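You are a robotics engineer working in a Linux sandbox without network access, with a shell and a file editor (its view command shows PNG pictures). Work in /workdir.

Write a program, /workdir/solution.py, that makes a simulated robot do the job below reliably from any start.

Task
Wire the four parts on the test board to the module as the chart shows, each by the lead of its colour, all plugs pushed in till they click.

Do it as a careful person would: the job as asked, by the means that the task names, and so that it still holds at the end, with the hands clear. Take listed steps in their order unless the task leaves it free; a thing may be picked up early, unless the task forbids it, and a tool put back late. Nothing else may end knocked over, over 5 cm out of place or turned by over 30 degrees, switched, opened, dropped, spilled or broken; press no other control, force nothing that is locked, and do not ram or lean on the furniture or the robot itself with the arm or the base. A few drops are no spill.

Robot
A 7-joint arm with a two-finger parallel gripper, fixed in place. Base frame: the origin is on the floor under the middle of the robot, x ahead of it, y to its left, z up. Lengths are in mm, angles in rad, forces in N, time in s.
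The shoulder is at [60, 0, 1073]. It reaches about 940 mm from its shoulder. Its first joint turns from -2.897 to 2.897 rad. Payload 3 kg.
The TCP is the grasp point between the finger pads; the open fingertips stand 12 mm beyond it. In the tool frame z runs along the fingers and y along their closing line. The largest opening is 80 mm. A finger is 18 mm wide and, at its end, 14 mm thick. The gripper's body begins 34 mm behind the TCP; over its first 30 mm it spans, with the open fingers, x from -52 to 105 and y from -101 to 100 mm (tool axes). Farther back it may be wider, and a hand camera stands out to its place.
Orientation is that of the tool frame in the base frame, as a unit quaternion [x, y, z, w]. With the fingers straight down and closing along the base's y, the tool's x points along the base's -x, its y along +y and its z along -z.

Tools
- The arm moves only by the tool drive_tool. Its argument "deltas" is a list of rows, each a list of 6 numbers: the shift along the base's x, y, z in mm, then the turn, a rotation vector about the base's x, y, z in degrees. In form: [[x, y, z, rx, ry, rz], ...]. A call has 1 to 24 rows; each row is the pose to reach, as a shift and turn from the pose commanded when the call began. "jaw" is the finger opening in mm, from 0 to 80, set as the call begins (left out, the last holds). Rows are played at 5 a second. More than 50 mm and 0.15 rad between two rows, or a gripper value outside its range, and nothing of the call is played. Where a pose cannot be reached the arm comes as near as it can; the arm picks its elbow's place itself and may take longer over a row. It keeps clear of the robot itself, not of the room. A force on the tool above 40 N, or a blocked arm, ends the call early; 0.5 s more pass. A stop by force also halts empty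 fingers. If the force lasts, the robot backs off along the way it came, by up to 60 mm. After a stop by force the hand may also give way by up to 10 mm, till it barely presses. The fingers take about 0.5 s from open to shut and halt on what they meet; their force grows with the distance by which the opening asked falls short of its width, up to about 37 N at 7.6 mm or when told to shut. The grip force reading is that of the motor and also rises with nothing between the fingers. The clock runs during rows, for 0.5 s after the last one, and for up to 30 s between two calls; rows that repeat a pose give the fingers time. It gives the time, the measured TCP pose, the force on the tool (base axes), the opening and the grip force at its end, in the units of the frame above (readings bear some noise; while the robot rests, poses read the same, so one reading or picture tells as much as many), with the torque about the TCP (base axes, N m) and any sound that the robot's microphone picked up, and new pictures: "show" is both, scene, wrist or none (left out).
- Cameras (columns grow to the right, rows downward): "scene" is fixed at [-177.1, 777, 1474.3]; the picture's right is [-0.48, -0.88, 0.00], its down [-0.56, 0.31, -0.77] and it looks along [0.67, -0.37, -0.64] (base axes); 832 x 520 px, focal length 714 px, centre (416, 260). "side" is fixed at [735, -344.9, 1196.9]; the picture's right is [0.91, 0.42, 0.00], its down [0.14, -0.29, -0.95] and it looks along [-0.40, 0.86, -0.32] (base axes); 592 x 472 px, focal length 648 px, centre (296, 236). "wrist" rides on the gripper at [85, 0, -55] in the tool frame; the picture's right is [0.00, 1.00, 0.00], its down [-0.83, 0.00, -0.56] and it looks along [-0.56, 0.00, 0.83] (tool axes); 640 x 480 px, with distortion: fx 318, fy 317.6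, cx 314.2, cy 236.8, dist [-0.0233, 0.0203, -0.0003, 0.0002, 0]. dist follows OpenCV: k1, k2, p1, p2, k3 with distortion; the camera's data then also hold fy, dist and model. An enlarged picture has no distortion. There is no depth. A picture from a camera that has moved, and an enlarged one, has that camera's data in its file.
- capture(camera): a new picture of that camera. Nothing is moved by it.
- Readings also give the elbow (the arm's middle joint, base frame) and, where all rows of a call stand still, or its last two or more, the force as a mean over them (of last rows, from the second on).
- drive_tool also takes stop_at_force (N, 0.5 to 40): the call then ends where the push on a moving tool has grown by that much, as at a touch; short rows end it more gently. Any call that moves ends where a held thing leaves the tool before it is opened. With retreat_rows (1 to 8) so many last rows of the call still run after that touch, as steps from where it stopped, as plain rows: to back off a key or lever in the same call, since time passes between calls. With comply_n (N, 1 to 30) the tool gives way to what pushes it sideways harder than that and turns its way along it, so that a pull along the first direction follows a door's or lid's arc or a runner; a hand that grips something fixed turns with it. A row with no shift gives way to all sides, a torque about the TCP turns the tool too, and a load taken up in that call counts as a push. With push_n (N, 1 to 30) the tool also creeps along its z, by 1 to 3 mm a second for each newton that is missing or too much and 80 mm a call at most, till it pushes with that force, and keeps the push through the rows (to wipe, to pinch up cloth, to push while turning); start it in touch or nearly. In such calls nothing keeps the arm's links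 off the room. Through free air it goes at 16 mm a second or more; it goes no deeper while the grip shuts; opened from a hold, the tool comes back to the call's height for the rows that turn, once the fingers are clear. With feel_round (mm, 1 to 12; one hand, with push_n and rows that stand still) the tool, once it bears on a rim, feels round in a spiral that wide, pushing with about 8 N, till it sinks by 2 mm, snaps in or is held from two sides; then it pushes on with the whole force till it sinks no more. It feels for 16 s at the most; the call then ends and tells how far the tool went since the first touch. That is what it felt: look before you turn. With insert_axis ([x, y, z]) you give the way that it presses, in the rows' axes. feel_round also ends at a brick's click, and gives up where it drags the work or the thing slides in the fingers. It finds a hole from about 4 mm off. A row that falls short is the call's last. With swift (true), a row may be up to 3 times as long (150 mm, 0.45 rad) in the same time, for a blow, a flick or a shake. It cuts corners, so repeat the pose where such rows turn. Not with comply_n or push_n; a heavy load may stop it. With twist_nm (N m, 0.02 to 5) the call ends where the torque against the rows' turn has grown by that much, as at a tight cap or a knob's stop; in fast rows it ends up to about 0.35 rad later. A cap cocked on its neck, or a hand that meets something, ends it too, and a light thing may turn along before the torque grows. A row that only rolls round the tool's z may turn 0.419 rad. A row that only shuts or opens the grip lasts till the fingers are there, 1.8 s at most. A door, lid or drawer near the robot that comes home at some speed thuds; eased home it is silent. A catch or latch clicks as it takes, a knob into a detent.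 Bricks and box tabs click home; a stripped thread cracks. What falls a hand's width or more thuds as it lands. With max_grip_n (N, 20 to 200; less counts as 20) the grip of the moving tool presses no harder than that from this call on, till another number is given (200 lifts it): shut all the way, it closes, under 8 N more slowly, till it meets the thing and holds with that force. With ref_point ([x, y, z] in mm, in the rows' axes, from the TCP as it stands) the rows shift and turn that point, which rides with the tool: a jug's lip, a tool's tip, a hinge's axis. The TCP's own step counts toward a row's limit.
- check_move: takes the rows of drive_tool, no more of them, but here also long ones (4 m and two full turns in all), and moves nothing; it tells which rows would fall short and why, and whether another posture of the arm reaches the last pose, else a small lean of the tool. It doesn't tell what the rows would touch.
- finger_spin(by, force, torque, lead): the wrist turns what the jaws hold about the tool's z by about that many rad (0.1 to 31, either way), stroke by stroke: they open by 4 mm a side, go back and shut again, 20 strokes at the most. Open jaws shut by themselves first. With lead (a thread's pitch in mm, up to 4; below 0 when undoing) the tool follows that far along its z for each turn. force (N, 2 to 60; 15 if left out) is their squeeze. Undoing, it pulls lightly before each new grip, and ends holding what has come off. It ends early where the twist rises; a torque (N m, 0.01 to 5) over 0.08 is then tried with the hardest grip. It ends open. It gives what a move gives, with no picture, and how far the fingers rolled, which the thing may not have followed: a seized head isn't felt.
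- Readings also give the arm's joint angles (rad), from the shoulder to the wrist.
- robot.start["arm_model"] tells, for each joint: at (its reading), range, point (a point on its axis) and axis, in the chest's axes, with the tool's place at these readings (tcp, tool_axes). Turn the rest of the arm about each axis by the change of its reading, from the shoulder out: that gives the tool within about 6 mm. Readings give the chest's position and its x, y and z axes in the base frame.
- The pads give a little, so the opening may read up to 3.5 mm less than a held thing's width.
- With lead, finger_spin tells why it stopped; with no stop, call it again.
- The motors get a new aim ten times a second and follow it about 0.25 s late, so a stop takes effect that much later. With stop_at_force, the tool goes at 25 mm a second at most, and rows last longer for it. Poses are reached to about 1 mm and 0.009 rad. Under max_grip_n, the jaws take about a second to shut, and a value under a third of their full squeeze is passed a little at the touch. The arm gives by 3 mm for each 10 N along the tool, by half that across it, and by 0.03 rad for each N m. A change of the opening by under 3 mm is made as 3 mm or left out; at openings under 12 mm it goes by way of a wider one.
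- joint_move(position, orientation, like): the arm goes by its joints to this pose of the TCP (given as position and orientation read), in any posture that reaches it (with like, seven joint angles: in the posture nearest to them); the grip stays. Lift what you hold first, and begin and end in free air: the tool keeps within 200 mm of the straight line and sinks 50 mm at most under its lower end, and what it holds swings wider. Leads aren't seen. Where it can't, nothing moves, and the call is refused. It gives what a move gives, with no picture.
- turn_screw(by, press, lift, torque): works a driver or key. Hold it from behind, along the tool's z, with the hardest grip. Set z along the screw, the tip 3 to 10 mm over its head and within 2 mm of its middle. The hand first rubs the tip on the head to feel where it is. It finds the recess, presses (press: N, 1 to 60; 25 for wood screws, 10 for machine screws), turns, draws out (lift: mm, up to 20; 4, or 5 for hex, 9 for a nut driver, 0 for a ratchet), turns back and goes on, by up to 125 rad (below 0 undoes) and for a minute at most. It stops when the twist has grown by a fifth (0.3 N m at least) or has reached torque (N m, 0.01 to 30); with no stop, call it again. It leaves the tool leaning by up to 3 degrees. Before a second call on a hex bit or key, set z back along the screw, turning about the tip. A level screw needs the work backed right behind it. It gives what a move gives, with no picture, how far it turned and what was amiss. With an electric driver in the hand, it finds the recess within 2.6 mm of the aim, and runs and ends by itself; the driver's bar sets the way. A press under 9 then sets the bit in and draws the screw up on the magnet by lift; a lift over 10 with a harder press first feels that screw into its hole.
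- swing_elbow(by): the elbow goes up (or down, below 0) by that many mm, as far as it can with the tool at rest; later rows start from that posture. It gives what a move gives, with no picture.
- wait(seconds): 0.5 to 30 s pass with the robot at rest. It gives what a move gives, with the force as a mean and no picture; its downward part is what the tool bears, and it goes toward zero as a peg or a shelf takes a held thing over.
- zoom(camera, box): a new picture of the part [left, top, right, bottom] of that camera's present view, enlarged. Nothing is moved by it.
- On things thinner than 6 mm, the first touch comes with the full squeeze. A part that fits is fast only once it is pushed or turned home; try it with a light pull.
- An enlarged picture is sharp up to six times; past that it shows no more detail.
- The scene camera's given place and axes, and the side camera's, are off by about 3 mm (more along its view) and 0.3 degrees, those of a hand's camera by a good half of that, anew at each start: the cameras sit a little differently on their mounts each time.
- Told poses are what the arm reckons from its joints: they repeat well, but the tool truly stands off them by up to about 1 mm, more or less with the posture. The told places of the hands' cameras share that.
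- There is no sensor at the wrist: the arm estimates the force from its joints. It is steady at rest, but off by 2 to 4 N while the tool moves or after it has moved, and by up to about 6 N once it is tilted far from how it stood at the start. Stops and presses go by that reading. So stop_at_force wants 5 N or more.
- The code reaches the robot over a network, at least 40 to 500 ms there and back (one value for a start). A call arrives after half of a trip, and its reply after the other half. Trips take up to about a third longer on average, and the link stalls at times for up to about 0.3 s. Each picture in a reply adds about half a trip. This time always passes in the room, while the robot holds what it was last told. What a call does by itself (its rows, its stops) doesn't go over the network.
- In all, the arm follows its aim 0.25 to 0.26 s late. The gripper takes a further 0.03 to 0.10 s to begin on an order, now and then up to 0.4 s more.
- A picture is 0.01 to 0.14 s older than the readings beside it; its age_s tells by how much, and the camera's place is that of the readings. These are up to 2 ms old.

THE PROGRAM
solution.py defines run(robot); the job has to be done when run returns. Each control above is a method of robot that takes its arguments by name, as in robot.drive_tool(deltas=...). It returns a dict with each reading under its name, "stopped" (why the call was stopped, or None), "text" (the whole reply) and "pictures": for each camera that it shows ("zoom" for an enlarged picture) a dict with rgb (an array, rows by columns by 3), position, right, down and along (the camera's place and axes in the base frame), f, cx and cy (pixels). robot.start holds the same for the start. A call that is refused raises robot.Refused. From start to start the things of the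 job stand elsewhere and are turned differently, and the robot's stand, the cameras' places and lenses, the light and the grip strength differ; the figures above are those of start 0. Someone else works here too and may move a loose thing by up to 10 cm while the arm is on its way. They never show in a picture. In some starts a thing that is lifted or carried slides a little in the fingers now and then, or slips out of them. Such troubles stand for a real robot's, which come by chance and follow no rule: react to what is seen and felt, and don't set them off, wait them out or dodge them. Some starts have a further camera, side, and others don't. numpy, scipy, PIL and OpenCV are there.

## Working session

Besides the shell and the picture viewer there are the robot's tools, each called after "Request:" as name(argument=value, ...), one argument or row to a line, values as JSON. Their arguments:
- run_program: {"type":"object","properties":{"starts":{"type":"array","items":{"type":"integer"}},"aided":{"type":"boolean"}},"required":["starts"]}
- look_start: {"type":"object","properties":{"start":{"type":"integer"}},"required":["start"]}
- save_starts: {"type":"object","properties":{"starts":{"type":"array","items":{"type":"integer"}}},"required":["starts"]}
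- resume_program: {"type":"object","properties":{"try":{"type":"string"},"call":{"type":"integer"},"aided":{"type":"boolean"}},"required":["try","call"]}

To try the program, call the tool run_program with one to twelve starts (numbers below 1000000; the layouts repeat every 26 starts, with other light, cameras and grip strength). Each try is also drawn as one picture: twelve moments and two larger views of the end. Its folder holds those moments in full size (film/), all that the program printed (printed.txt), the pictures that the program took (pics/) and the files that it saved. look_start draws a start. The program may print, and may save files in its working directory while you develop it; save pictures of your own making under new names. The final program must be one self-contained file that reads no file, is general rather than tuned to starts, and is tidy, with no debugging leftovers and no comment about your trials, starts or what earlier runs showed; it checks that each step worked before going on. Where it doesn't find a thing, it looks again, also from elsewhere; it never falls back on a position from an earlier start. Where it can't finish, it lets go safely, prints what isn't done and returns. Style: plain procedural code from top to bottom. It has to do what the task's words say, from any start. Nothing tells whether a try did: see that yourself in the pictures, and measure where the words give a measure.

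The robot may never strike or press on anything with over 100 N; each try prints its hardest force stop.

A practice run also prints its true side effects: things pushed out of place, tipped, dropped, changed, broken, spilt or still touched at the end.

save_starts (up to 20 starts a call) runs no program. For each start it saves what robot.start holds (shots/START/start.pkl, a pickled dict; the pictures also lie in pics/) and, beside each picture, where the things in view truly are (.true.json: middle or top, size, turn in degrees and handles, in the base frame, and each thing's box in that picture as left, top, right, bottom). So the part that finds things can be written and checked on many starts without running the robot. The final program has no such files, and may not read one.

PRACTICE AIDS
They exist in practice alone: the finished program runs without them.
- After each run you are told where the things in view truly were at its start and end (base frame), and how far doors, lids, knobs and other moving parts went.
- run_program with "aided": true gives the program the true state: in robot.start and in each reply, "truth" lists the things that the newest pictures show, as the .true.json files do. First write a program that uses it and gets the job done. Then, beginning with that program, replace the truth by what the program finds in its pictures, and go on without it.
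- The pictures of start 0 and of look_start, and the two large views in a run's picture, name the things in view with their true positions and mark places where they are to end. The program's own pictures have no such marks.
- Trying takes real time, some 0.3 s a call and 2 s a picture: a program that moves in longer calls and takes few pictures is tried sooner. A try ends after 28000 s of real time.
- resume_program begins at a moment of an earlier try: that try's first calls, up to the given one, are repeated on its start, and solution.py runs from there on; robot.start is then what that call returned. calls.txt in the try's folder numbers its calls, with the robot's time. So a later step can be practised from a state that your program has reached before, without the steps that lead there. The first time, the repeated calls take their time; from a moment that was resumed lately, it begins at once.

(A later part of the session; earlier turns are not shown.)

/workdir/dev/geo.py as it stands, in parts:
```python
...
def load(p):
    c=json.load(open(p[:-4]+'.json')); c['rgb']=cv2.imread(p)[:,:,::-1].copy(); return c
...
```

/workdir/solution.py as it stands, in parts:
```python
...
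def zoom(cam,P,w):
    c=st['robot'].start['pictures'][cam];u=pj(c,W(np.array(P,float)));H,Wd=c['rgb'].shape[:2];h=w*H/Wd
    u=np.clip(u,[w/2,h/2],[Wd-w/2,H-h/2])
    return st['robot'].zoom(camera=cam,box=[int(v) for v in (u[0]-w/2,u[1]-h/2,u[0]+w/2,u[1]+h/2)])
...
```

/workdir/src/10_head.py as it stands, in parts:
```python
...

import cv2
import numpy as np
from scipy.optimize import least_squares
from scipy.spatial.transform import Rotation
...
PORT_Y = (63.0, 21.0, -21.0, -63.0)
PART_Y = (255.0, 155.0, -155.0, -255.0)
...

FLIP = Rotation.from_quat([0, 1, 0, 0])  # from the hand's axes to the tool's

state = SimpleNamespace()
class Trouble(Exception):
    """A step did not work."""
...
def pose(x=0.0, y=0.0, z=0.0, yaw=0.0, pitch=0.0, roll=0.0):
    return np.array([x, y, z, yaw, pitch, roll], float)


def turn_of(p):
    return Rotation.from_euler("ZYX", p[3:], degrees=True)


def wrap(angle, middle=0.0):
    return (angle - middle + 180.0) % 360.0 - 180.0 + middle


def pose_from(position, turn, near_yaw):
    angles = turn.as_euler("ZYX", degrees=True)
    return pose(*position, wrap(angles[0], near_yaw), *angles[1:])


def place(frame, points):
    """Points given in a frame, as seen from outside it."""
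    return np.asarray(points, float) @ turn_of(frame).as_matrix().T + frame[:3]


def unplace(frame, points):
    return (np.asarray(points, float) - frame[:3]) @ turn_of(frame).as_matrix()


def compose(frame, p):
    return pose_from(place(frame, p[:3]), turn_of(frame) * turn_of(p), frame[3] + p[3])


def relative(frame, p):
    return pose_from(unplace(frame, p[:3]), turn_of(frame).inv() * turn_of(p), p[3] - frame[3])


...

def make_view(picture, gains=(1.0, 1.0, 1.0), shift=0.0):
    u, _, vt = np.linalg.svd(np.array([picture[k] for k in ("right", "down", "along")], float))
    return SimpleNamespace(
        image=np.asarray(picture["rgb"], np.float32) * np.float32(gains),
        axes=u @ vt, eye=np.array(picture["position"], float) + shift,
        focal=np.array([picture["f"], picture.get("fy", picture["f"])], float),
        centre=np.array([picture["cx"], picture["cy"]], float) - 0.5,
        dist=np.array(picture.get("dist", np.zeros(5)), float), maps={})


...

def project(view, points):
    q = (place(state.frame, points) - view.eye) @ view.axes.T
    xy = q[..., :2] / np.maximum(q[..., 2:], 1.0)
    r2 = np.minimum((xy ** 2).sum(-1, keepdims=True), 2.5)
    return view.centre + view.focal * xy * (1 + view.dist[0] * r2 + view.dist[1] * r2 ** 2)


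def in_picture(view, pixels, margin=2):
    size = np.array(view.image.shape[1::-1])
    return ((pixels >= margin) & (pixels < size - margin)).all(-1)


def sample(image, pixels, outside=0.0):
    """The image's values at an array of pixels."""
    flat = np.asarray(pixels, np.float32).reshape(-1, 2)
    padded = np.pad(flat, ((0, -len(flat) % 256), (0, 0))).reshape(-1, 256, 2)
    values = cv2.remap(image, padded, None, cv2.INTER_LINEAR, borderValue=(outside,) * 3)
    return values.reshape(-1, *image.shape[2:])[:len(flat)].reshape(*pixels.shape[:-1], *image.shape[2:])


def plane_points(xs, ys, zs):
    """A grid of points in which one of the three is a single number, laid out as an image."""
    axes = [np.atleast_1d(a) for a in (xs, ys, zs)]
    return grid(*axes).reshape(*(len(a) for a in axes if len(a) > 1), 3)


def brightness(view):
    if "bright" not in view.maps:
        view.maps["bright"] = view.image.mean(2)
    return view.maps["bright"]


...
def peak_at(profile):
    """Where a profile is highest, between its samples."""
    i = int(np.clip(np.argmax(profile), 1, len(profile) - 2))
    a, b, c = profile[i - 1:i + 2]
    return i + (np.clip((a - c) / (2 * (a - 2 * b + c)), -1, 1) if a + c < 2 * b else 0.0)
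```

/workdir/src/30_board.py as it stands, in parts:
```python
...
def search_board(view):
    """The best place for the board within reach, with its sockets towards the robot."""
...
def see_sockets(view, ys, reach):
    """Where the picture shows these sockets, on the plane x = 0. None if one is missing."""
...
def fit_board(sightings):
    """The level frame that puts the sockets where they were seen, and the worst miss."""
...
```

```bash
cd /workdir && cat dev/base.py dev/t1.py dev/t4.py; cat solution.py | head -100
```

```text
import numpy as np, pickle, cv2
from scipy.spatial.transform import Rotation as Rot
Z=np.array([0,0,1.])
st={}
def toolR(yaw,tilt=0,roll=0):
    return Rot.from_euler('z',yaw,degrees=True)*Rot.from_euler('x',roll,degrees=True)*Rot.from_euler('y',-tilt,degrees=True)*Rot.from_quat([0,1,0,0])
def init(robot,O=(479.7,551.7,0),a=45):
    st['robot']=robot;st['p']=np.array(robot.start['position']);st['R']=Rot.from_quat(robot.start['orientation']);st['r']=robot.start
    st['O']=np.array(O,float);st['a']=a;st['B']=Rot.from_euler('z',a,degrees=True)
def W(p): return st['O']+st['B'].apply(p)
def Bf(p): return st['B'].inv().apply(np.array(p)-st['O'])
def go(p,h,tilt=0,roll=0,step=30,quiet=False,hold=1,**k):
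    p=W(np.array(p,float));R=toolR(h+st['a'],tilt,roll)
    d=p-st['p'];rv=(R*st['R'].inv()).as_rotvec()
    n=int(min(24-hold,max(1,np.ceil(np.linalg.norm(d)/step),np.ceil(np.linalg.norm(rv)/0.13))))
    rows=[list(d*i/n)+list(np.degrees(rv)*i/n) for i in range(1,n+1)]
    r=st['robot'].drive_tool(deltas=rows+[rows[-1]]*hold,**k)
    st['p']=p;st['R']=R;st['r']=r
    e=(Rot.from_quat(r['orientation'])*R.inv()).as_rotvec(degrees=True)
    if not quiet: print(Bf(p).round(1),h,'err',(Bf(r['position'])-Bf(p)).round(1),st['B'].inv().apply(e).round(1),'F',st['B'].inv().apply(r['wrist_force']).round(1),'gap',r['finger_gap'],r['grasp_force'],r['stopped'],{k:v for k,v in r.items() if 'sound' in k or 'hear' in k})
    if r['stopped']:
        print(r['text']);st['p']=np.array(r['position']);st['R']=Rot.from_quat(r['orientation'])
    return r
def plugs(col,pr=True):
    r=st['robot'].capture(camera='scene');T=r['truth'];T=T['things'] if isinstance(T,dict) else T
    L=[(Bf(t['centre']),(t['yaw']+90-st['a']+180)%360-180,t['tilt'],t['foot_top_z']) for t in T if t['name']==col+' plug']
    if pr: print('   ',col,[(p.round().tolist(),h,t,f) for p,h,t,f in L])
    return L
def pj(c,P):
    q=np.array([c['right'],c['down'],c['along']])@(P-np.array(c['position']))
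    return np.array([c['cx']+c['f']*q[0]/q[2],c['cy']+c['f']*q[1]/q[2]])
def zoom(cam,P,w):
    c=st['robot'].start['pictures'][cam];u=pj(c,W(np.array(P,float)));H,Wd=c['rgb'].shape[:2];h=w*H/Wd
    u=np.clip(u,[w/2,h/2],[Wd-w/2,H-h/2])
    return st['robot'].zoom(camera=cam,box=[int(v) for v in (u[0]-w/2,u[1]-h/2,u[0]+w/2,u[1]+h/2)])
import pickle,json,time,sys
exec(open('/workdir/src/10_head.py').read()+open('/workdir/src/30_board.py').read()+open('/workdir/src/50_plugs.py').read())
np.set_printoptions(precision=2,suppress=True,linewidth=200)
for s in (4,13,16,19,20,22):
    R=pickle.load(open(f'/workdir/runs/007_start{s}/rec.pkl','rb'))
    d=pickle.load(open(f'/workdir/shots/{s}/start.pkl','rb'))
    state.frame=pose();t=time.time()
    f,sc=search_board(make_view(d['pictures']['scene']))
    state.frame=pose(*f);f0=state.frame
    v=make_view(R['over']['pic'])
    tab=np.median(sample(v.image,project(v,grid(np.arange(-250,-60,10),np.arange(-250,250,10),[0]))),0)
    gains=tab.mean()/tab
    V={k:make_view(r['pic'],gains) for k,r in R.items() if k!='all'}
    f,sc2=refine_board(V['over'],np.zeros(4));state.frame=compose(state.frame,pose(*f));f1=state.frame
    S=[]
    for k,ys in (('boardz0',PORT_Y),('boardz205',PART_Y[:2]),('boardz-205',PART_Y[2:])):
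        seen=see_sockets(V[k],ys,25)
        S+=[(V[k],y,project(V[k],p)) for y,p in zip(ys,seen)]
        state.frame,m=fit_board(S)
    print(s,'frame',state.frame[:4],'miss %.2f'%m,'scene',relative(state.frame,f0)[:4],'%.2f'%sc,'over',relative(state.frame,f1)[:4],'%.2f'%sc2,'gains',gains,'t %.1f'%(time.time()-t))
    for col in COLOURS:
        T=[relative(state.frame,pose(*t['centre'],t['yaw']+90)) for t in R['all'] if t['name']==col+' plug']
        t=time.time()
        C=[rough_plug(V['over'],col,b) for b in plug_blobs(V['over'],col,(-350,0,-400,400))]
        txt=''
        for c,sc in C:
            tt=min(T,key=lambda t:np.linalg.norm(t[:2]-c[:2]));e=c-tt;txt+=' (%.0f %.0f %.0f s%.2f)'%(e[0],e[1],wrap(e[3]),sc)
        c=min(C,key=lambda c:np.linalg.norm(c[0][:2]-T[0][:2]))[0]
        t1=time.time()
        F=[fit_plug([V[col+'0'],V[col+'1']],col,c+pose(roll=r),np.array([10,10,8,30,15,20.])) for r in (0,90)]
        e=relative(T[0],F[0][0]);e[3]=wrap(e[3])
        print('   ',col,txt,'fit',e,'%.2f side %.2f'%(F[0][1],F[1][1]),'r%.0f'%F[1][0][5],'t %.1f %.1f'%(t1-t,time.time()-t1))
import pickle,json,time,sys
exec(open('/workdir/src/10_head.py').read())
sys.path.insert(0,'dev');from geo import load
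np.set_printoptions(precision=2,suppress=True,linewidth=200)
def hand(r):
    return pose_from(np.array(r['position']),Rotation.from_quat(r['orientation'])*FLIP.inv(),0)
def nominal(pic):
    p=dict(pic);p.update(position=[-85,0,55],right=[0,1,0],down=[.8272,0,.5619],along=[.5619,0,-.8272]);return make_view(p)
state.frame=pose()
def meas(v,gap,t=8):
    out=[]
    a=np.arange(-4,4,.05)
    for s in (1,-1):
        for zz in ((-8,-3),(0,5)):
            P=plane_points(-9,s*(gap/2+t+a),np.linspace(*zz,12))
            pr=cv2.GaussianBlur(sample(brightness(v),project(v,P)).mean(1)[None],(0,0),4)[0]
            out.append(t+a[0]+.05*peak_at(np.gradient(pr)))
    for s in (1,-1):
        P=plane_points(-9,s*(gap/2+np.linspace(2,5.5,12)),-9.5+a)
        pr=cv2.GaussianBlur(sample(brightness(v),project(v,P)).mean(0)[None],(0,0),4)[0]
        out.append(-9.5+a[0]+.05*peak_at(-np.gradient(pr)))
    return np.array(out)
M=[]
for s in range(26):
    d=pickle.load(open(f'shots/{s}/start.pkl','rb'));m=meas(nominal(d['pictures']['wrist']),d['finger_gap']);M.append(m)
    if s in(0,4,13,16,19,20,22):print(s,m)
print('median',np.median(M,0),'mean',np.mean(M,0),'std',np.std(M,0))
for f,g in (('runs/003_start0/pics/023_wrist.png',80),('runs/003_start0/pics/025_wrist.png',15.8),('runs/003_start0/pics/032_wrist.png',39.8)): print(g,meas(nominal(load(f)),g))
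d=pickle.load(open('shots/19/start.pkl','rb'));c=d['pictures']['wrist'];h=hand(d);print(unplace(h,c['position']),[turn_of(h).inv().apply(c[k]) for k in ('right','down','along')])
im=load('runs/003_start0/pics/032_wrist.png')['rgb'][305:425,180:450,::-1];cv2.imwrite('view/a.png',cv2.resize(im,None,fx=3,fy=3,interpolation=cv2.INTER_CUBIC))
import numpy as np, pickle, cv2
from scipy.spatial.transform import Rotation as Rot
Z=np.array([0,0,1.])
st={}
def toolR(yaw,tilt=0,roll=0):
    return Rot.from_euler('z',yaw,degrees=True)*Rot.from_euler('x',roll,degrees=True)*Rot.from_euler('y',-tilt,degrees=True)*Rot.from_quat([0,1,0,0])
def init(robot,O=(479.7,551.7,0),a=45):
    st['robot']=robot;st['p']=np.array(robot.start['position']);st['R']=Rot.from_quat(robot.start['orientation']);st['r']=robot.start
    st['O']=np.array(O,float);st['a']=a;st['B']=Rot.from_euler('z',a,degrees=True)
def W(p): return st['O']+st['B'].apply(p)
def Bf(p): return st['B'].inv().apply(np.array(p)-st['O'])
def go(p,h,tilt=0,roll=0,step=30,quiet=False,hold=1,**k):
    p=W(np.array(p,float));R=toolR(h+st['a'],tilt,roll)
    d=p-st['p'];rv=(R*st['R'].inv()).as_rotvec()
    n=int(min(24-hold,max(1,np.ceil(np.linalg.norm(d)/step),np.ceil(np.linalg.norm(rv)/0.13))))
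    rows=[list(d*i/n)+list(np.degrees(rv)*i/n) for i in range(1,n+1)]
    r=st['robot'].drive_tool(deltas=rows+[rows[-1]]*hold,**k)
    st['p']=p;st['R']=R;st['r']=r
    e=(Rot.from_quat(r['orientation'])*R.inv()).as_rotvec(degrees=True)
    if not quiet: print(Bf(p).round(1),h,'err',(Bf(r['position'])-Bf(p)).round(1),st['B'].inv().apply(e).round(1),'F',st['B'].inv().apply(r['wrist_force']).round(1),'gap',r['finger_gap'],r['grasp_force'],r['stopped'],{k:v for k,v in r.items() if 'sound' in k or 'hear' in k})
    if r['stopped']:
        print(r['text']);st['p']=np.array(r['position']);st['R']=Rot.from_quat(r['orientation'])
    return r
def plugs(col,pr=True):
    r=st['robot'].capture(camera='scene');T=r['truth'];T=T['things'] if isinstance(T,dict) else T
    L=[(Bf(t['centre']),(t['yaw']+90-st['a']+180)%360-180,t['tilt'],t['foot_top_z']) for t in T if t['name']==col+' plug']
    if pr: print('   ',col,[(p.round().tolist(),h,t,f) for p,h,t,f in L])
    return L
def pj(c,P):
    q=np.array([c['right'],c['down'],c['along']])@(P-np.array(c['position']))
    return np.array([c['cx']+c['f']*q[0]/q[2],c['cy']+c['f']*q[1]/q[2]])
def zoom(cam,P,w):
    c=st['robot'].start['pictures'][cam];u=pj(c,W(np.array(P,float)));H,Wd=c['rgb'].shape[:2];h=w*H/Wd
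    u=np.clip(u,[w/2,h/2],[Wd-w/2,H-h/2])
    return st['robot'].zoom(camera=cam,box=[int(v) for v in (u[0]-w/2,u[1]-h/2,u[0]+w/2,u[1]+h/2)])
BOARDS={'0': [485.0, 553.2, 740.0, 0.8], '1': [508.2, 510.8, 740.0, 0.8], '2': [585.0, 516.2, 740.0, 0.8], '3': [625.5, 478.0, 740.0, 0.8], '4': [555.5, 480.5, 740.0, 0.8], '5': [515.8, 513.0, 740.0, 0.8], '6': [554.8, 480.2, 740.0, 0.8], '7': [513.0, 587.5, 740.0, 0.8], '8': [586.5, 517.0, 740.0, 0.8], '9': [479.2, 551.2, 740.0, 0.8], '10': [515.0, 447.0, 740.0, 0.8], '11': [516.0, 581.2, 740.0, 0.8], '12': [515.0, 590.0, 740.0, 0.8], '13': [594.8, 511.8, 740.0, 0.8], '14': [484.0, 553.2, 740.0, 0.8], '15': [502.8, 444.5, 740.0, 0.8], '16': [622.2, 481.2, 740.0, 0.8], '17': [511.2, 451.5, 740.0, 0.8], '18': [512.8, 521.5, 740.0, 0.8], '19': [512.0, 594.8, 740.0, 0.8], '20': [592.2, 450.0, 740.0, 0.8], '21': [439.8, 519.2, 740.0, 0.8], '22': [556.2, 555.8, 740.0, 0.8], '23': [590.5, 514.5, 740.0, 0.8], '24': [586.5, 450.2, 740.0, 0.8], '25': [581.2, 518.5, 740.0, 0.8]}
STARTP={'0': [437.2, 58.5, 1076.6], '1': [388.7, 364.1, 1083.5], '2': [361.5, 323.9, 1122.9], '3': [398.7, 267.1, 1114.2], '4': [412.4, 208.3, 1054.8], '5': [458.5, 5.9, 1036.3], '6': [124.2, 364.3, 1043.0], '7': [408.2, 314.0, 1078.4], '8': [76.5, 399.5, 1103.3], '9': [471.3, 114.8, 1043.6], '10': [362.0, 143.1, 1069.1], '11': [407.6, 343.3, 1037.2], '12': [394.0, 115.8, 1029.1], '13': [470.5, 70.3, 1064.2], '14': [218.3, 448.5, 1026.3], '15': [538.0, 69.3, 1030.2], '16': [433.9, 41.0, 1043.9], '17': [237.4, 376.1, 1064.4], '18': [404.3, 268.0, 1112.9], '19': [0.2, 510.5, 1021.8], '20': [339.5, 345.6, 1069.6], '21': [466.8, 132.6, 1031.7], '22': [341.3, 389.7, 1083.7], '23': [390.6, 287.3, 1090.5], '24': [437.0, 210.0, 1017.6], '25': [382.6, 84.1, 1116.6]}
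import json
def run(robot):
    B=BOARDS[min(BOARDS,key=lambda k:np.linalg.norm(np.array(STARTP[k])-np.array(robot.start['position'])))]
    init(robot,(B[0],B[1],0),45)
    rec={}
    def keep(name,r):
        rec[name]={'pic':list(r['pictures'].values())[0],'truth':r.get('truth'),'position':r.get('position'),'orientation':r.get('orientation')}
        return rec[name]['pic']
    def wz(name,c,P,w):
        u=pj(c,W(np.array(P,float)));u=np.clip(u,[w/2,w*.375],[640-w/2,480-w*.375])
        keep(name,robot.zoom(camera='wrist',box=[int(v) for v in (u[0]-w/2,u[1]-w*.375,u[0]+w/2,u[1]+w*.375)]))
    q=dict(quiet=True,step=45)
    keep('over',go([-120,0,1010],0,tilt=-20,show='wrist',**q))
    keep('chart',go([-60,60,990],0,tilt=25,show='wrist',**q))
    for s in (0,205,-205):
        c=keep(f'board{s}',go([-45,s,845],0,show='wrist',**q))
        wz(f'boardz{s}',c,[-10,s,775],380)
    T=robot.capture(camera='scene')['truth'];T=T['things'] if isinstance(T,dict) else T
    rec['all']=T
    for col in ('red','blue','yellow','green'):
        t=[t for t in T if t['name']==col+' plug'][0];p=Bf(t['centre']);h=(t['yaw']+45+180)%360-180
        a=np.radians(h);f=np.array([np.cos(a),np.sin(a),0]);s=np.array([-f[1],f[0],0])
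        for k,(df,ds,z) in enumerate(((55,35,95),(-3,0,60))):
            go(p+f*df+s*ds+Z*z,h,jaw=40,**q)
            c=dict(robot.start['pictures']['wrist']);R=st['R'].as_matrix()
            c.update(position=st['p']+R@[85,0,-55],right=R@[0,1,0],down=R@[-.827,0,-.562],along=R@[-.562,0,.827])
            wz(f'{col}{k}',c,p,200)
        go(p+Z*100,h/2,**q)
    print(robot.check_move(deltas=[[0,0,0,0,0,-100],[0,0,0,0,0,-200],[0,0,0,0,0,-300]]))
    pickle.dump(rec,open('rec.pkl','wb'))
```

```bash
cd /workdir && python3 dev/t4.py && python3 - <<'E'
import pickle,cv2,numpy as np
R=pickle.load(open('runs/007_start4/rec.pkl','rb'))
ims=[R[k]['pic']['rgb'] for k in ('over','chart','boardz0','red0','red1','blue1')]
ims=[cv2.resize(i,(640,480)) for i in ims]
cv2.imwrite('view/m.png',np.vstack([np.hstack(ims[:3]),np.hstack(ims[3:])])[:,:,::-1])
E
```

```text
0 [ 8.59  8.65  8.15  8.18 -9.09 -9.1 ]
4 [  9.65   9.69   8.94   8.95 -11.55 -11.37]
13 [ 8.77  8.83  8.87  8.93 -7.85 -7.77]
16 [  7.34   7.39   9.99  10.03 -11.23 -10.96]
19 [  9.74   9.77   8.05   8.01 -11.22 -11.07]
20 [11.   11.08  8.07  8.06 -8.92 -8.92]
22 [  8.83   8.88   7.44   7.43 -10.11 -10.15]
median [ 9.27  9.34  9.51  9.56 -9.3  -9.32] mean [ 9.34  9.4   9.52  9.55 -9.44 -9.37] std [1.11 1.11 1.19 1.19 1.27 1.26]
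80 [  8.59   8.63   8.17   8.14 -10.88  -9.04]
15.8 [ 9.24  9.24  8.89  8.87 -8.89 -8.96]
39.8 [  8.99   9.     8.6    8.59  -8.9  -13.22]
[-85.01  -0.28  55.03] [array([-0.,  1.,  0.]), array([ 0.83, -0.  ,  0.56]), array([ 0.56,  0.  , -0.83])]
```

View /workdir/view/m.png

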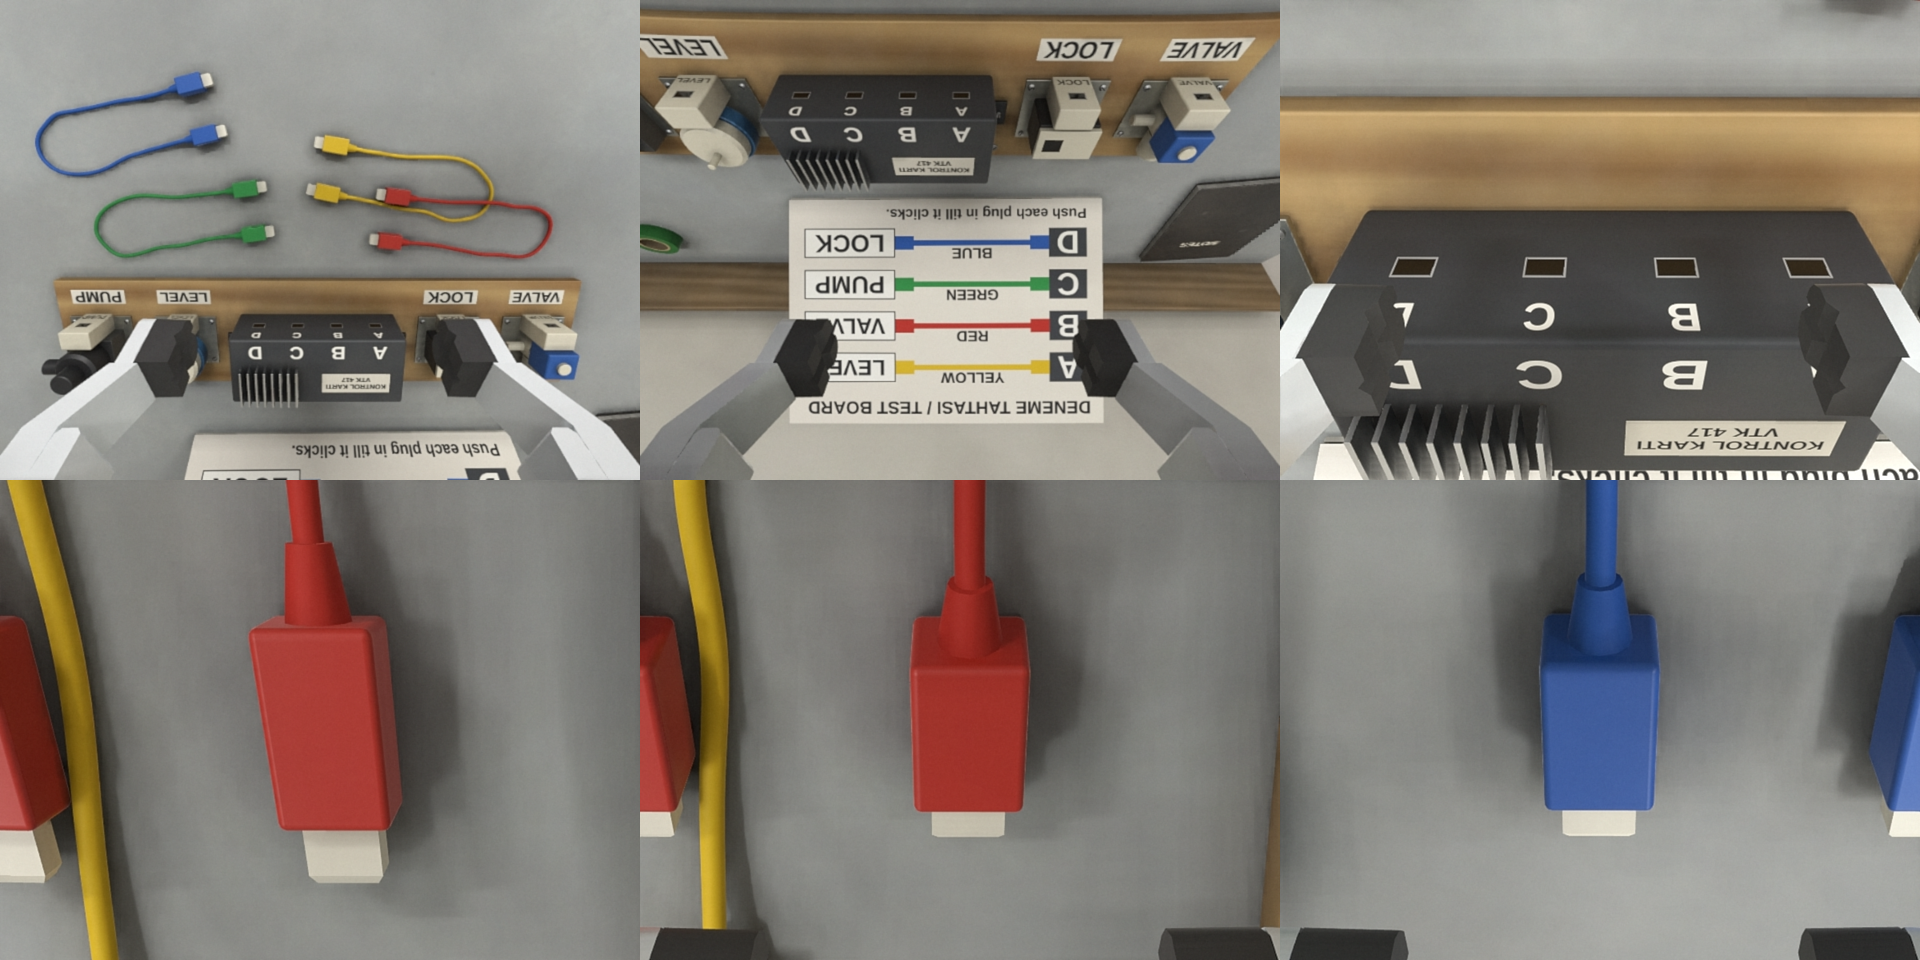

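View /workdir/start0/pics/000_scene.png

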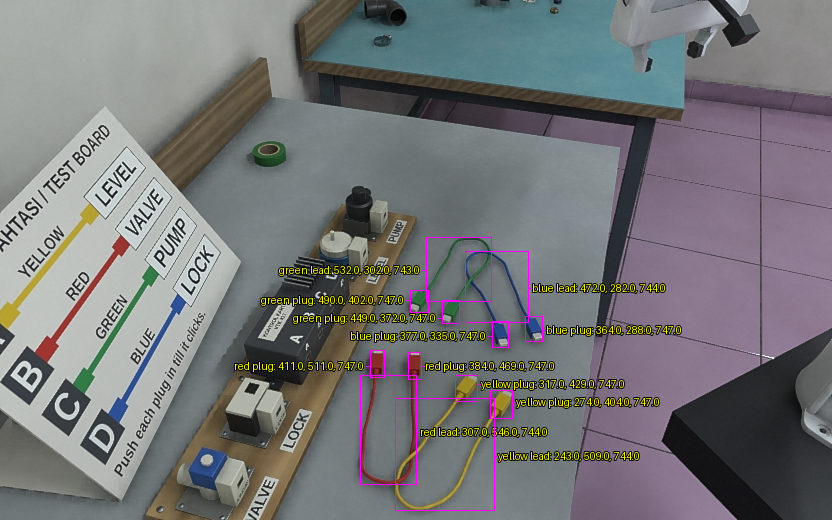

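```bash
cd /workdir && head -12 runs/007_start4/calls.txt | cut -c1-200; ls runs/007_start4 runs/007_start4/pics | head -30; df -h . | tail -1; nproc; cat dev/geo.py; python3 - <<'E'
import pickle,numpy as np,cv2
R=pickle.load(open('runs/007_start4/rec.pkl','rb'))
print({k:v for k,v in R['boardz0'].items() if k not in('pic','truth')}, {k:v for k,v in R['boardz0']['pic'].items() if k!='rgb'})
d=pickle.load(open('shots/4/start.pkl','rb'));print(d.keys());print([ (j['range']) for j in d['arm_model']['joints']] if 'joints' in d['arm_model'] else d['arm_model'])
exec(open('src/10_head.py').read())
state.frame=pose()
p=dict(pickle.load(open('shots/0/start.pkl','rb'))['pictures']['wrist']);p.update(position=[-85,0,55],right=[0,1,0],down=[.8272,0,.5619],along=[.5619,0,-.8272]);v=make_view(p)
im=sample(v.image,project(v,plane_points(-9,np.arange(30,90,.125),np.arange(40,-20,-.125)))).transpose(1,0,2).astype(np.uint8).copy()
for y in range(30,90,10): cv2.line(im,((y-30)*8,0),((y-30)*8,479),(0,255,0),1)
for z in range(-20,40,10): cv2.line(im,(0,(40-z)*8),(479,(40-z)*8),(0,255,0),1)
a=[cv2.resize(cv2.imread(f'runs/005_start0/pics/{k}_zoom.png'),(512,480)) for k in ('008','012','017')]
cv2.imwrite('view/m.png',np.hstack([im[:,:,::-1]]+a))
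E
```

```text
1 2.2 s drive_tool
2 4.4 s drive_tool
3 6.1 s drive_tool
4 6.2 s zoom
5 8.1 s drive_tool
6 8.2 s zoom
7 11.2 s drive_tool
8 11.3 s zoom
9 11.4 s capture
10 14.8 s drive_tool
11 14.9 s zoom
12 16.1 s drive_tool
runs/007_start4:
calls.txt
film
film.png
pics
printed.txt
rec.pkl
solution.py

runs/007_start4/pics:
000_scene.json
000_scene.png
000_side.json
000_side.png
000_wrist.json
000_wrist.png
001_wrist.json
001_wrist.png
002_wrist.json
002_wrist.png
003_wrist.json
003_wrist.png
005_zoom.json
005_zoom.png
006_wrist.json
006_wrist.png
007_zoom.json
007_zoom.png
008_wrist.json
008_wrist.png
/dev/vda        252G  1.7G   80G   3% /
2
import numpy as np,cv2,json,pickle
def load(p):
    c=json.load(open(p[:-4]+'.json')); c['rgb']=cv2.imread(p)[:,:,::-1].copy(); return c
def camR(c):
    R=np.array([c['right'],c['down'],c['along']],float)
    u,_,v=np.linalg.svd(R); return u@v
def K(c): return np.array([[c['f'],0,c['cx']],[0,c.get('fy',c['f']),c['cy']],[0,0,1.]])
def rays(c,uv):
    uv=np.asarray(uv,float).reshape(-1,1,2)
    n=cv2.undistortPoints(uv,K(c),np.array(c.get('dist',[0]*5),float)).reshape(-1,2)
    d=np.c_[n,np.ones(len(n))]@camR(c)
    return d/np.linalg.norm(d,axis=1,keepdims=True)
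def onz(c,uv,z):
    d=rays(c,uv);p=np.array(c['position'])
    return p+d*((z-p[2])/d[:,2])[:,None]
def proj(c,P):
    P=np.asarray(P,float).reshape(-1,3)
    q=(P-np.array(c['position']))@camR(c).T
    return cv2.projectPoints(q,np.zeros(3),np.zeros(3),K(c),np.array(c.get('dist',[0]*5),float))[0].reshape(-1,2)
def tri(cs,uvs):
    A=np.zeros((3,3));b=np.zeros(3)
    for c,uv in zip(cs,uvs):
        d=rays(c,uv)[0];M=np.eye(3)-np.outer(d,d);A+=M;b+=M@np.array(c['position'])
    return np.linalg.solve(A,b)
{'position': None, 'orientation': None} {'position': array([463.1, 388. , 899.4]), 'right': array([-0.7073,  0.7069, -0.0021]), 'down': array([0.5845, 0.5864, 0.5608]), 'along': array([ 0.3977,  0.3954, -0.828 ]), 'f': 531.3, 'cx': 320.4, 'cy': 146.0, 'age_s': 0.087}
dict_keys(['stopped', 'text', 'time_s', 'position', 'orientation', 'wrist_force', 'wrist_torque', 'finger_gap', 'grasp_force', 'joint angles', 'elbow', 'chest position', 'chest axes', 'pictures', 'arm_model'])
{'at': [0.52342, -0.4023, 0.01012, 2.53369, 0.00506, 1.01055, 0.53163], 'range': [[-2.86234, 2.86234], [-1.72788, 1.72788], [-2.86234, 2.86234], [0.10472, 3.03687], [-2.86234, 2.86234], [-0.57596, 3.12414], [-3.64774, 2.07694]], 'point': [[60.0, 0.0, 0.0], [60.0, 0.0, 0.0], [-47.2, -61.9, 290.8], [18.2, -23.2, 323.1], [336.3, 163.8, 188.8], [336.3, 163.8, 188.8], [412.2, 208.3, 81.7]], 'axis': [[0.0, 0.0, 1.0], [-0.4999, 0.8661, 0.0], [-0.3391, -0.1957, 0.9201], [-0.508, 0.8614, -0.004], [0.7306, 0.4284, -0.5317], [-0.5056, 0.8628, 0.0004], [-0.0005, 0.0001, -1.0]], 'slides': [False, False, False, False, False, False, False], 'tcp': [412.2, 208.3, -18.3], 'tool_axes': [[-1.0, 0.0016, 0.0005], [0.0016, 1.0, 0.0001], [-0.0005, 0.0001, -1.0]]}
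```

View /workdir/view/m.png

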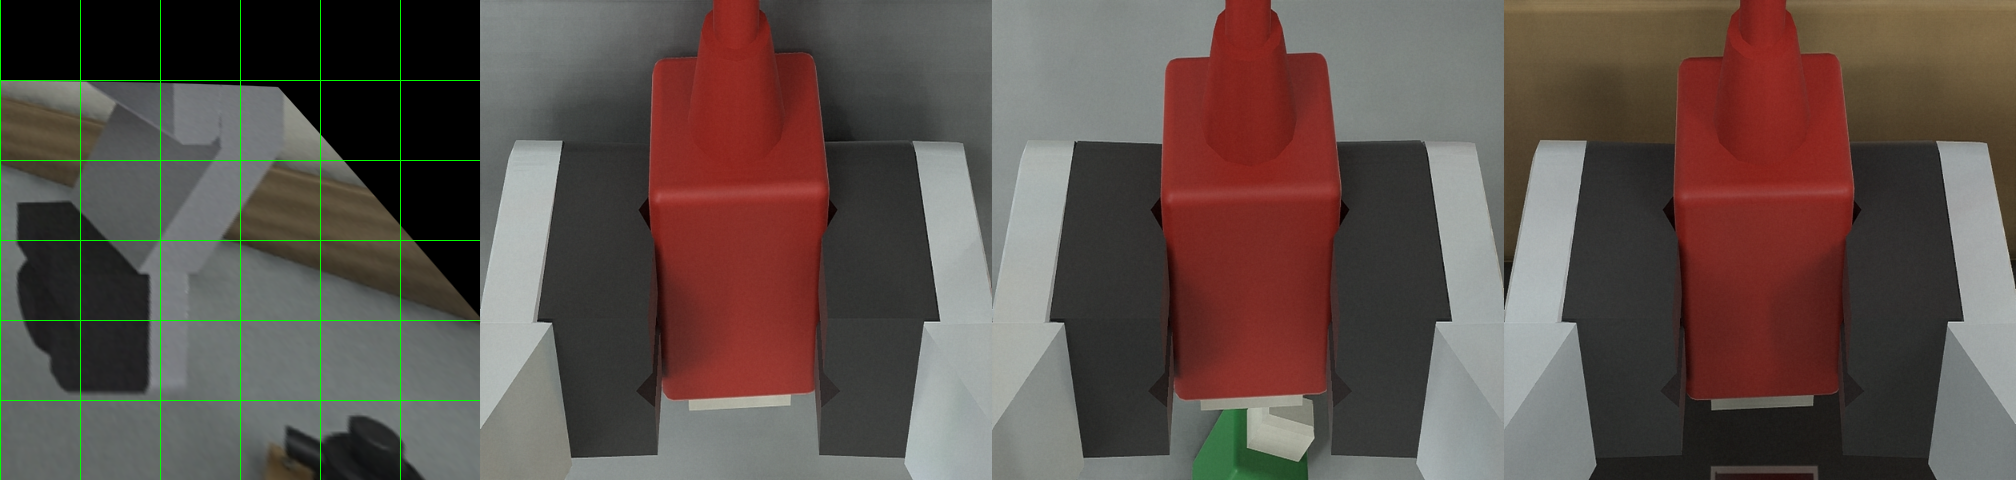

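```bash
cd /workdir && python3 - <<'E'
import pickle,numpy as np,cv2
exec(open('src/10_head.py').read()+open('src/30_board.py').read())
np.set_printoptions(precision=1,suppress=True,linewidth=200)
R=pickle.load(open('runs/007_start4/rec.pkl','rb'))
state.frame=pose(555.5,480.5,740,45)
V={k:make_view(r['pic']) for k,r in R.items() if k!='all'}
S=[]
for k,ys in (('boardz0',PORT_Y),('boardz205',PART_Y[:2]),('boardz-205',PART_Y[2:])):
    seen=see_sockets(V[k],ys,25);S+=[(V[k],y,project(V[k],p)) for y,p in zip(ys,seen)];state.frame,m=fit_board(S)
state.frame[2]=740
for t in R['all']:
    if 'plug' not in t['name'] and 'lead' not in t['name']: print(t['name'],unplace(state.frame,t['centre']),{k:v for k,v in t.items() if k in('size','yaw','foot_top_z')})
cv2.imwrite('view/m.png',np.hstack([R[k]['pic']['rgb'][::-1,::-1,::-1] for k in('board205','boardz205','boardz-205')]))
E
```

```text
insulating tape [ 285.1 -420.3    9. ] {'size': [62.0, 62.0, 19.0], 'yaw': -45.0, 'foot_top_z': [740.0, 759.0]}
wiring chart [278.2  47.8 133. ] {'size': [420.0, 193.0, 265.0], 'yaw': -44.0, 'foot_top_z': [740.0, 1005.0]}
```

View /workdir/view/m.png

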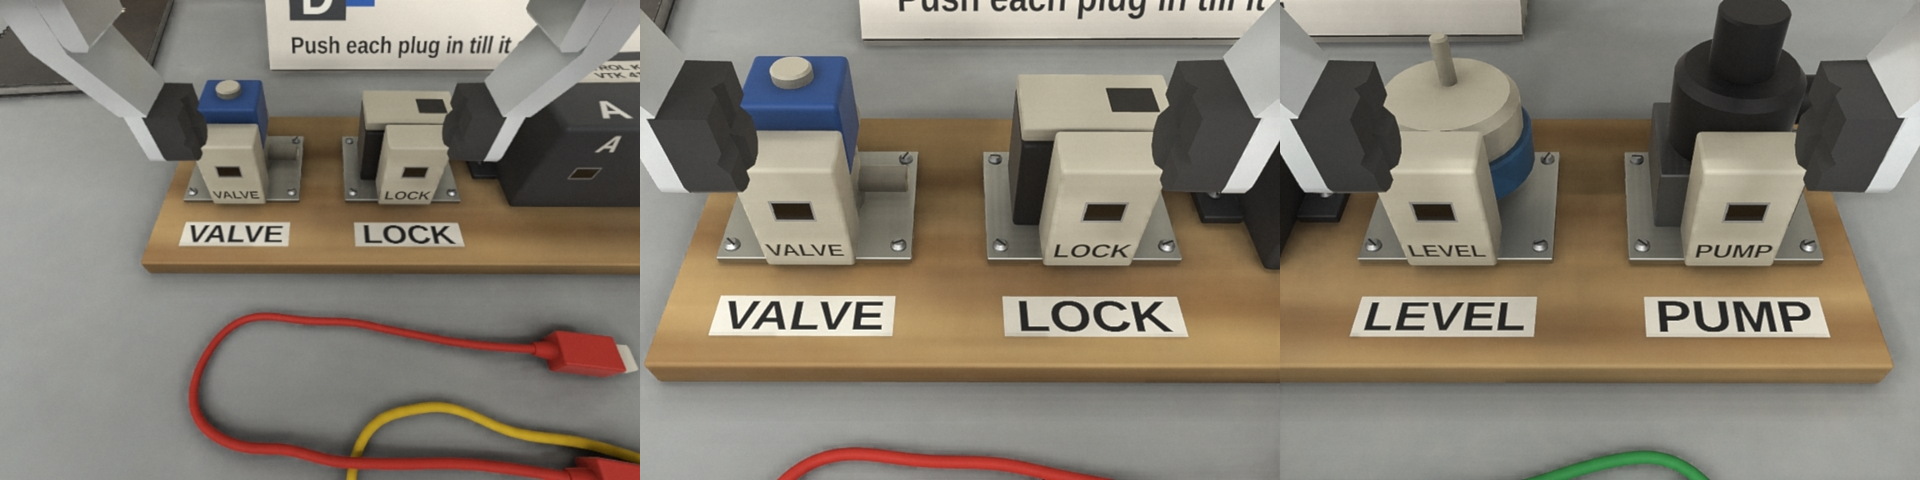

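```bash
cd /workdir && cat > src/20_motion.py <<'E'
# ---------------------------------------------------------------- moving and looking

def hand():
    """The pose of the hand as last read."""
    turn = Rotation.from_quat(state.reply["orientation"]) * FLIP.inv()
    here = relative(state.frame, pose_from(state.reply["position"], turn, 0.0))
    here[3] = wrap(here[3], WRIST_MIDDLE)
    return here


def force():
    """The force on the hand, in the board's axes."""
    return turn_of(state.frame).inv().apply(state.reply["wrist_force"])


def gap():
    return state.reply["finger_gap"]


def rows_through(path):
    """Poses as rows of drive_tool, counted from where the hand is."""
    start = compose(state.frame, hand())
    path = [compose(state.frame, p) for p in path]
    return [[*map(float, p[:3] - start[:3]), *map(float, (turn_of(p) * turn_of(start).inv()).as_rotvec(degrees=True))]
            for p in path]


def play(rows, **options):
    """Play rows; False if a force ended them early."""
    state.reply = state.robot.drive_tool(deltas=rows, **options)
    state.clicked |= any(sound in str(state.reply.get("heard")) for sound in ("snap", "click"))
    note("   play", len(rows), options, "->", hand(), "F", force(), "gap", gap(), state.reply["stopped"], state.reply.get("heard"))
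    return not state.reply["stopped"]


def drive(*targets, step=40.0, **options):
    """Move the hand through these poses; False if a force stopped it."""
    path = [hand()]
    for target in targets:
        change = target - path[-1]
        count = int(max(np.linalg.norm(change[:3]) / step, np.linalg.norm(change[3:]) / 7.5)) + 1
        path += list(np.linspace(path[-1], target, count + 1)[1:])
    path = path[1:] + path[-1:]
    return all(play(rows_through(path[i:i + 21]), **options) for i in range(0, len(path), 21))


def move(*targets, **options):
    """Move the hand through free air."""
    if not drive(*targets, **options):
        raise Trouble("the hand met something on its way")
    if np.linalg.norm(hand()[:3] - targets[-1][:3]) > 12:
        raise Trouble("a place was out of reach")


def nudge(shift, rows=1, **options):
    """Shift the hand's aim, whatever it presses on; False if a force stopped it."""
    shift = turn_of(state.frame).apply(shift)
    return play([[*map(float, shift * (i + 1) / rows), 0.0, 0.0, 0.0] for i in range(rows)], **options)


def set_jaw(opening, **options):
    play([[0.0] * 6] * 3, jaw=float(opening), **options)


def lifted(p, z):
    return pose(*p[:2], max(p[2], z), *p[3:])


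def travel(target, **options):
    """Go to a pose over everything that stands on the board."""
    here = hand()
    way = [lifted(here, TRAVEL_HEIGHT)] if here[2] < TRAVEL_HEIGHT - 10 else []
    way += [lifted(target, TRAVEL_HEIGHT)] if target[2] < TRAVEL_HEIGHT - 10 else []
    move(*way, target, **options)


def reachable(*targets):
    way = np.linspace(hand(), targets[0], 4)[1:-1]
    reply = state.robot.check_move(deltas=rows_through([*way, *targets]))
    note("   check", {k: v for k, v in reply.items() if k not in ("text", "pictures", "truth")})
    return not reply.get("would fall short")


def mount_camera(picture):
    """Note how the hand camera is said to sit on the hand."""
    state.lens, here = make_view(picture), compose(state.frame, hand())
    state.lens.eye, state.lens.axes = unplace(here, state.lens.eye), turn_of(here).inv().apply(state.lens.axes)


def hand_view(picture):
    view = make_view(picture, state.gains)
    view.hand = compose(state.frame, hand())
    view.eye += turn_of(view.hand).apply(state.camera_shift)
    return view


def look(point=None, width=320):
    """A picture from the hand camera: the whole, or enlarged to so many pixels round a point."""
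    if point is None:
        return hand_view(state.robot.capture(camera="wrist")["pictures"]["wrist"])
    size = np.array(state.lens.image.shape[1::-1])
    half = size * width / size[0] / 2
    middle = np.clip(pixels_of(state.lens, unplace(hand(), point)), half, size - half)
    box = [int(v) for v in (*(middle - half), *(middle + half))]
    return hand_view(state.robot.zoom(camera="wrist", box=box)["pictures"]["zoom"])


def calibrate_camera(views, opening):
    """Find from the open finger pads by how much the hand camera sits off its told place."""
    span = np.arange(-5, 5, 0.05)
    back, tip, half = PAD_CORNER[0], PAD_CORNER[2], opening / 2 + PAD_CORNER[1]

    def edge(patches, sign):
        profile = sum(np.log(sample(brightness(v), pixels_of(state.lens, points)) + 10).mean(1)
                      for v in views for points in patches)
        return span[0] + 0.05 * peak_at(sign * np.convolve(np.gradient(profile), np.hanning(19), "same"))

    left, right = (edge([plane_points(back, side * (half + span), np.linspace(-5, 3, 16))], 1) for side in (1, -1))
    low = edge([plane_points(back, side * (half - np.linspace(4, 7, 12)), tip + span).swapaxes(0, 1)
                for side in (1, -1)], -1)
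    seen = np.array([back, (left - right) / 2, tip + low])
    scale = 1 + (left + right) / 2 / half
    state.camera_shift = [back, 0, tip] - state.lens.eye - (seen - state.lens.eye) / scale
    note("camera shift", state.camera_shift, left, right, low)


E
python3 - <<'E'
p='/workdir/src/10_head.py';s=open(p).read()
s=s.replace('''FLIP = Rotation.from_quat([0, 1, 0, 0])  # from the hand's axes to the tool's
''','''# The hand.
FLIP = Rotation.from_quat([0, 1, 0, 0])  # from the hand's axes to the tool's
WRIST_MIDDLE = 45.0  # the middle of the yaws that the wrist reaches
PAD_CORNER = (-9.0, 9.45, -9.4)  # the rear, outer, lower corner of a black pad; y from its face
TRAVEL_HEIGHT = 105.0
''')
s=s.replace('def make_view(picture, gains=(1.0, 1.0, 1.0), shift=0.0):','def make_view(picture, gains=(1.0, 1.0, 1.0)):').replace('float) + shift,','float),')
s=s.replace('''def project(view, points):
    q = (place(state.frame, points) - view.eye) @ view.axes.T
''','''def pixels_of(view, points):
    q = (points - view.eye) @ view.axes.T
''').replace('''def in_picture(''','''def project(view, points):
    """The pixels of points that are given in the board's frame."""
    return pixels_of(view, place(state.frame, points))


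def in_picture(''')
s=s.replace('import cv2\n','import cv2\n').replace('import least_squares','import least_squares, linear_sum_assignment')
open(p,'w').write(s+'\n')
E
cat > src/99_dev.py <<'E'


# ---- dev only
import pickle, time
np.set_printoptions(precision=1, suppress=True, linewidth=220)
LOG = []
def note(*a):
    t = state.reply.get("time_s", 0) if hasattr(state, "reply") else 0
    LOG.append("%3d %5.1f " % (len(REC), t) + " ".join("%.2f" % x if isinstance(x, (float, np.floating)) else str(x) for x in a))
    if OFFLINE: print(LOG[-1])
OFFLINE = False
REC = []
class Spy:
    def __init__(s, robot):
        s.robot = robot; s.start = robot.start; s.Refused = robot.Refused
    def __getattr__(s, name):
        def call(**k):
            r = getattr(s.robot, name)(**k)
            q = dict(r); q["pictures"] = {c: {**p, "rgb": cv2.imencode(".png", np.asarray(p["rgb"]))[1]} for c, p in (r.get("pictures") or {}).items()}
            REC.append((name, k, q))
            return r
        return call
real_run = run
def run(robot):
    try:
        real_run(Spy(robot))
    finally:
        open("log.txt", "w").write("\n".join(LOG) + "\n")
        pickle.dump((robot.start, REC), open("rec.pkl", "wb"))
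E
cat > dev/build.py <<'E'
import glob,sys,re
final='final' in sys.argv
extra=[a for a in sys.argv[1:] if a.endswith('.py')]
files=[f for f in sorted(glob.glob('/workdir/src/*.py')) if '99_' not in f]
s='\n\n\n'.join(open(f).read().strip('\n') for f in files+extra)+'\n'
if final: s=''.join(l for l in s.splitlines(True) if not l.lstrip().startswith('note('))
else: s+=open('/workdir/src/99_dev.py').read()
compile(s,'solution','exec')
open('/workdir/solution.py','w').write(s);print(len(s.splitlines()),'lines')
E
cat > dev/e4.py <<'E'
def run(robot):
    state.robot, state.reply, state.frame, state.clicked = robot, robot.start, pose(), False
    state.gains, state.camera_shift = np.ones(3), np.zeros(3)
    mount_camera(robot.start["pictures"]["wrist"])
    f, sc = search_board(make_view(robot.start["pictures"]["scene"]))
    state.frame = pose(*f)
    views = [hand_view(robot.start["pictures"]["wrist"])]
    travel(pose(-120, 0, 380, pitch=-30), jaw=80.0)
    views.append(look())
    look([250, 0, 140], 360)
    travel(pose(-120, 0, 270, pitch=20))
    views.append(look())
    for v in views: calibrate_camera([v], gap())
    calibrate_camera(views, gap())
    S = []
    for ys in (PORT_Y, PART_Y[:2], PART_Y[2:]):
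        travel(pose(-45, np.mean(ys), 105))
        v = look([-10, np.mean(ys), 35], 380)
        seen = see_sockets(v, ys, 25)
        S += [(v, y, project(v, p)) for y, p in zip(ys, seen)]
        state.frame, m = fit_board(S)
    note("frame", state.frame, m)
    print(state.frame[:4], m, state.camera_shift)
    for y in (-150, 0, 150):
        print(y, [(h, reachable(pose(-100, y, 80, h), pose(-100, y, 15, h))) for h in (-130, -120, -110, 220)])
E
python3 dev/build.py dev/e4.py
```

```text
633 lines
```

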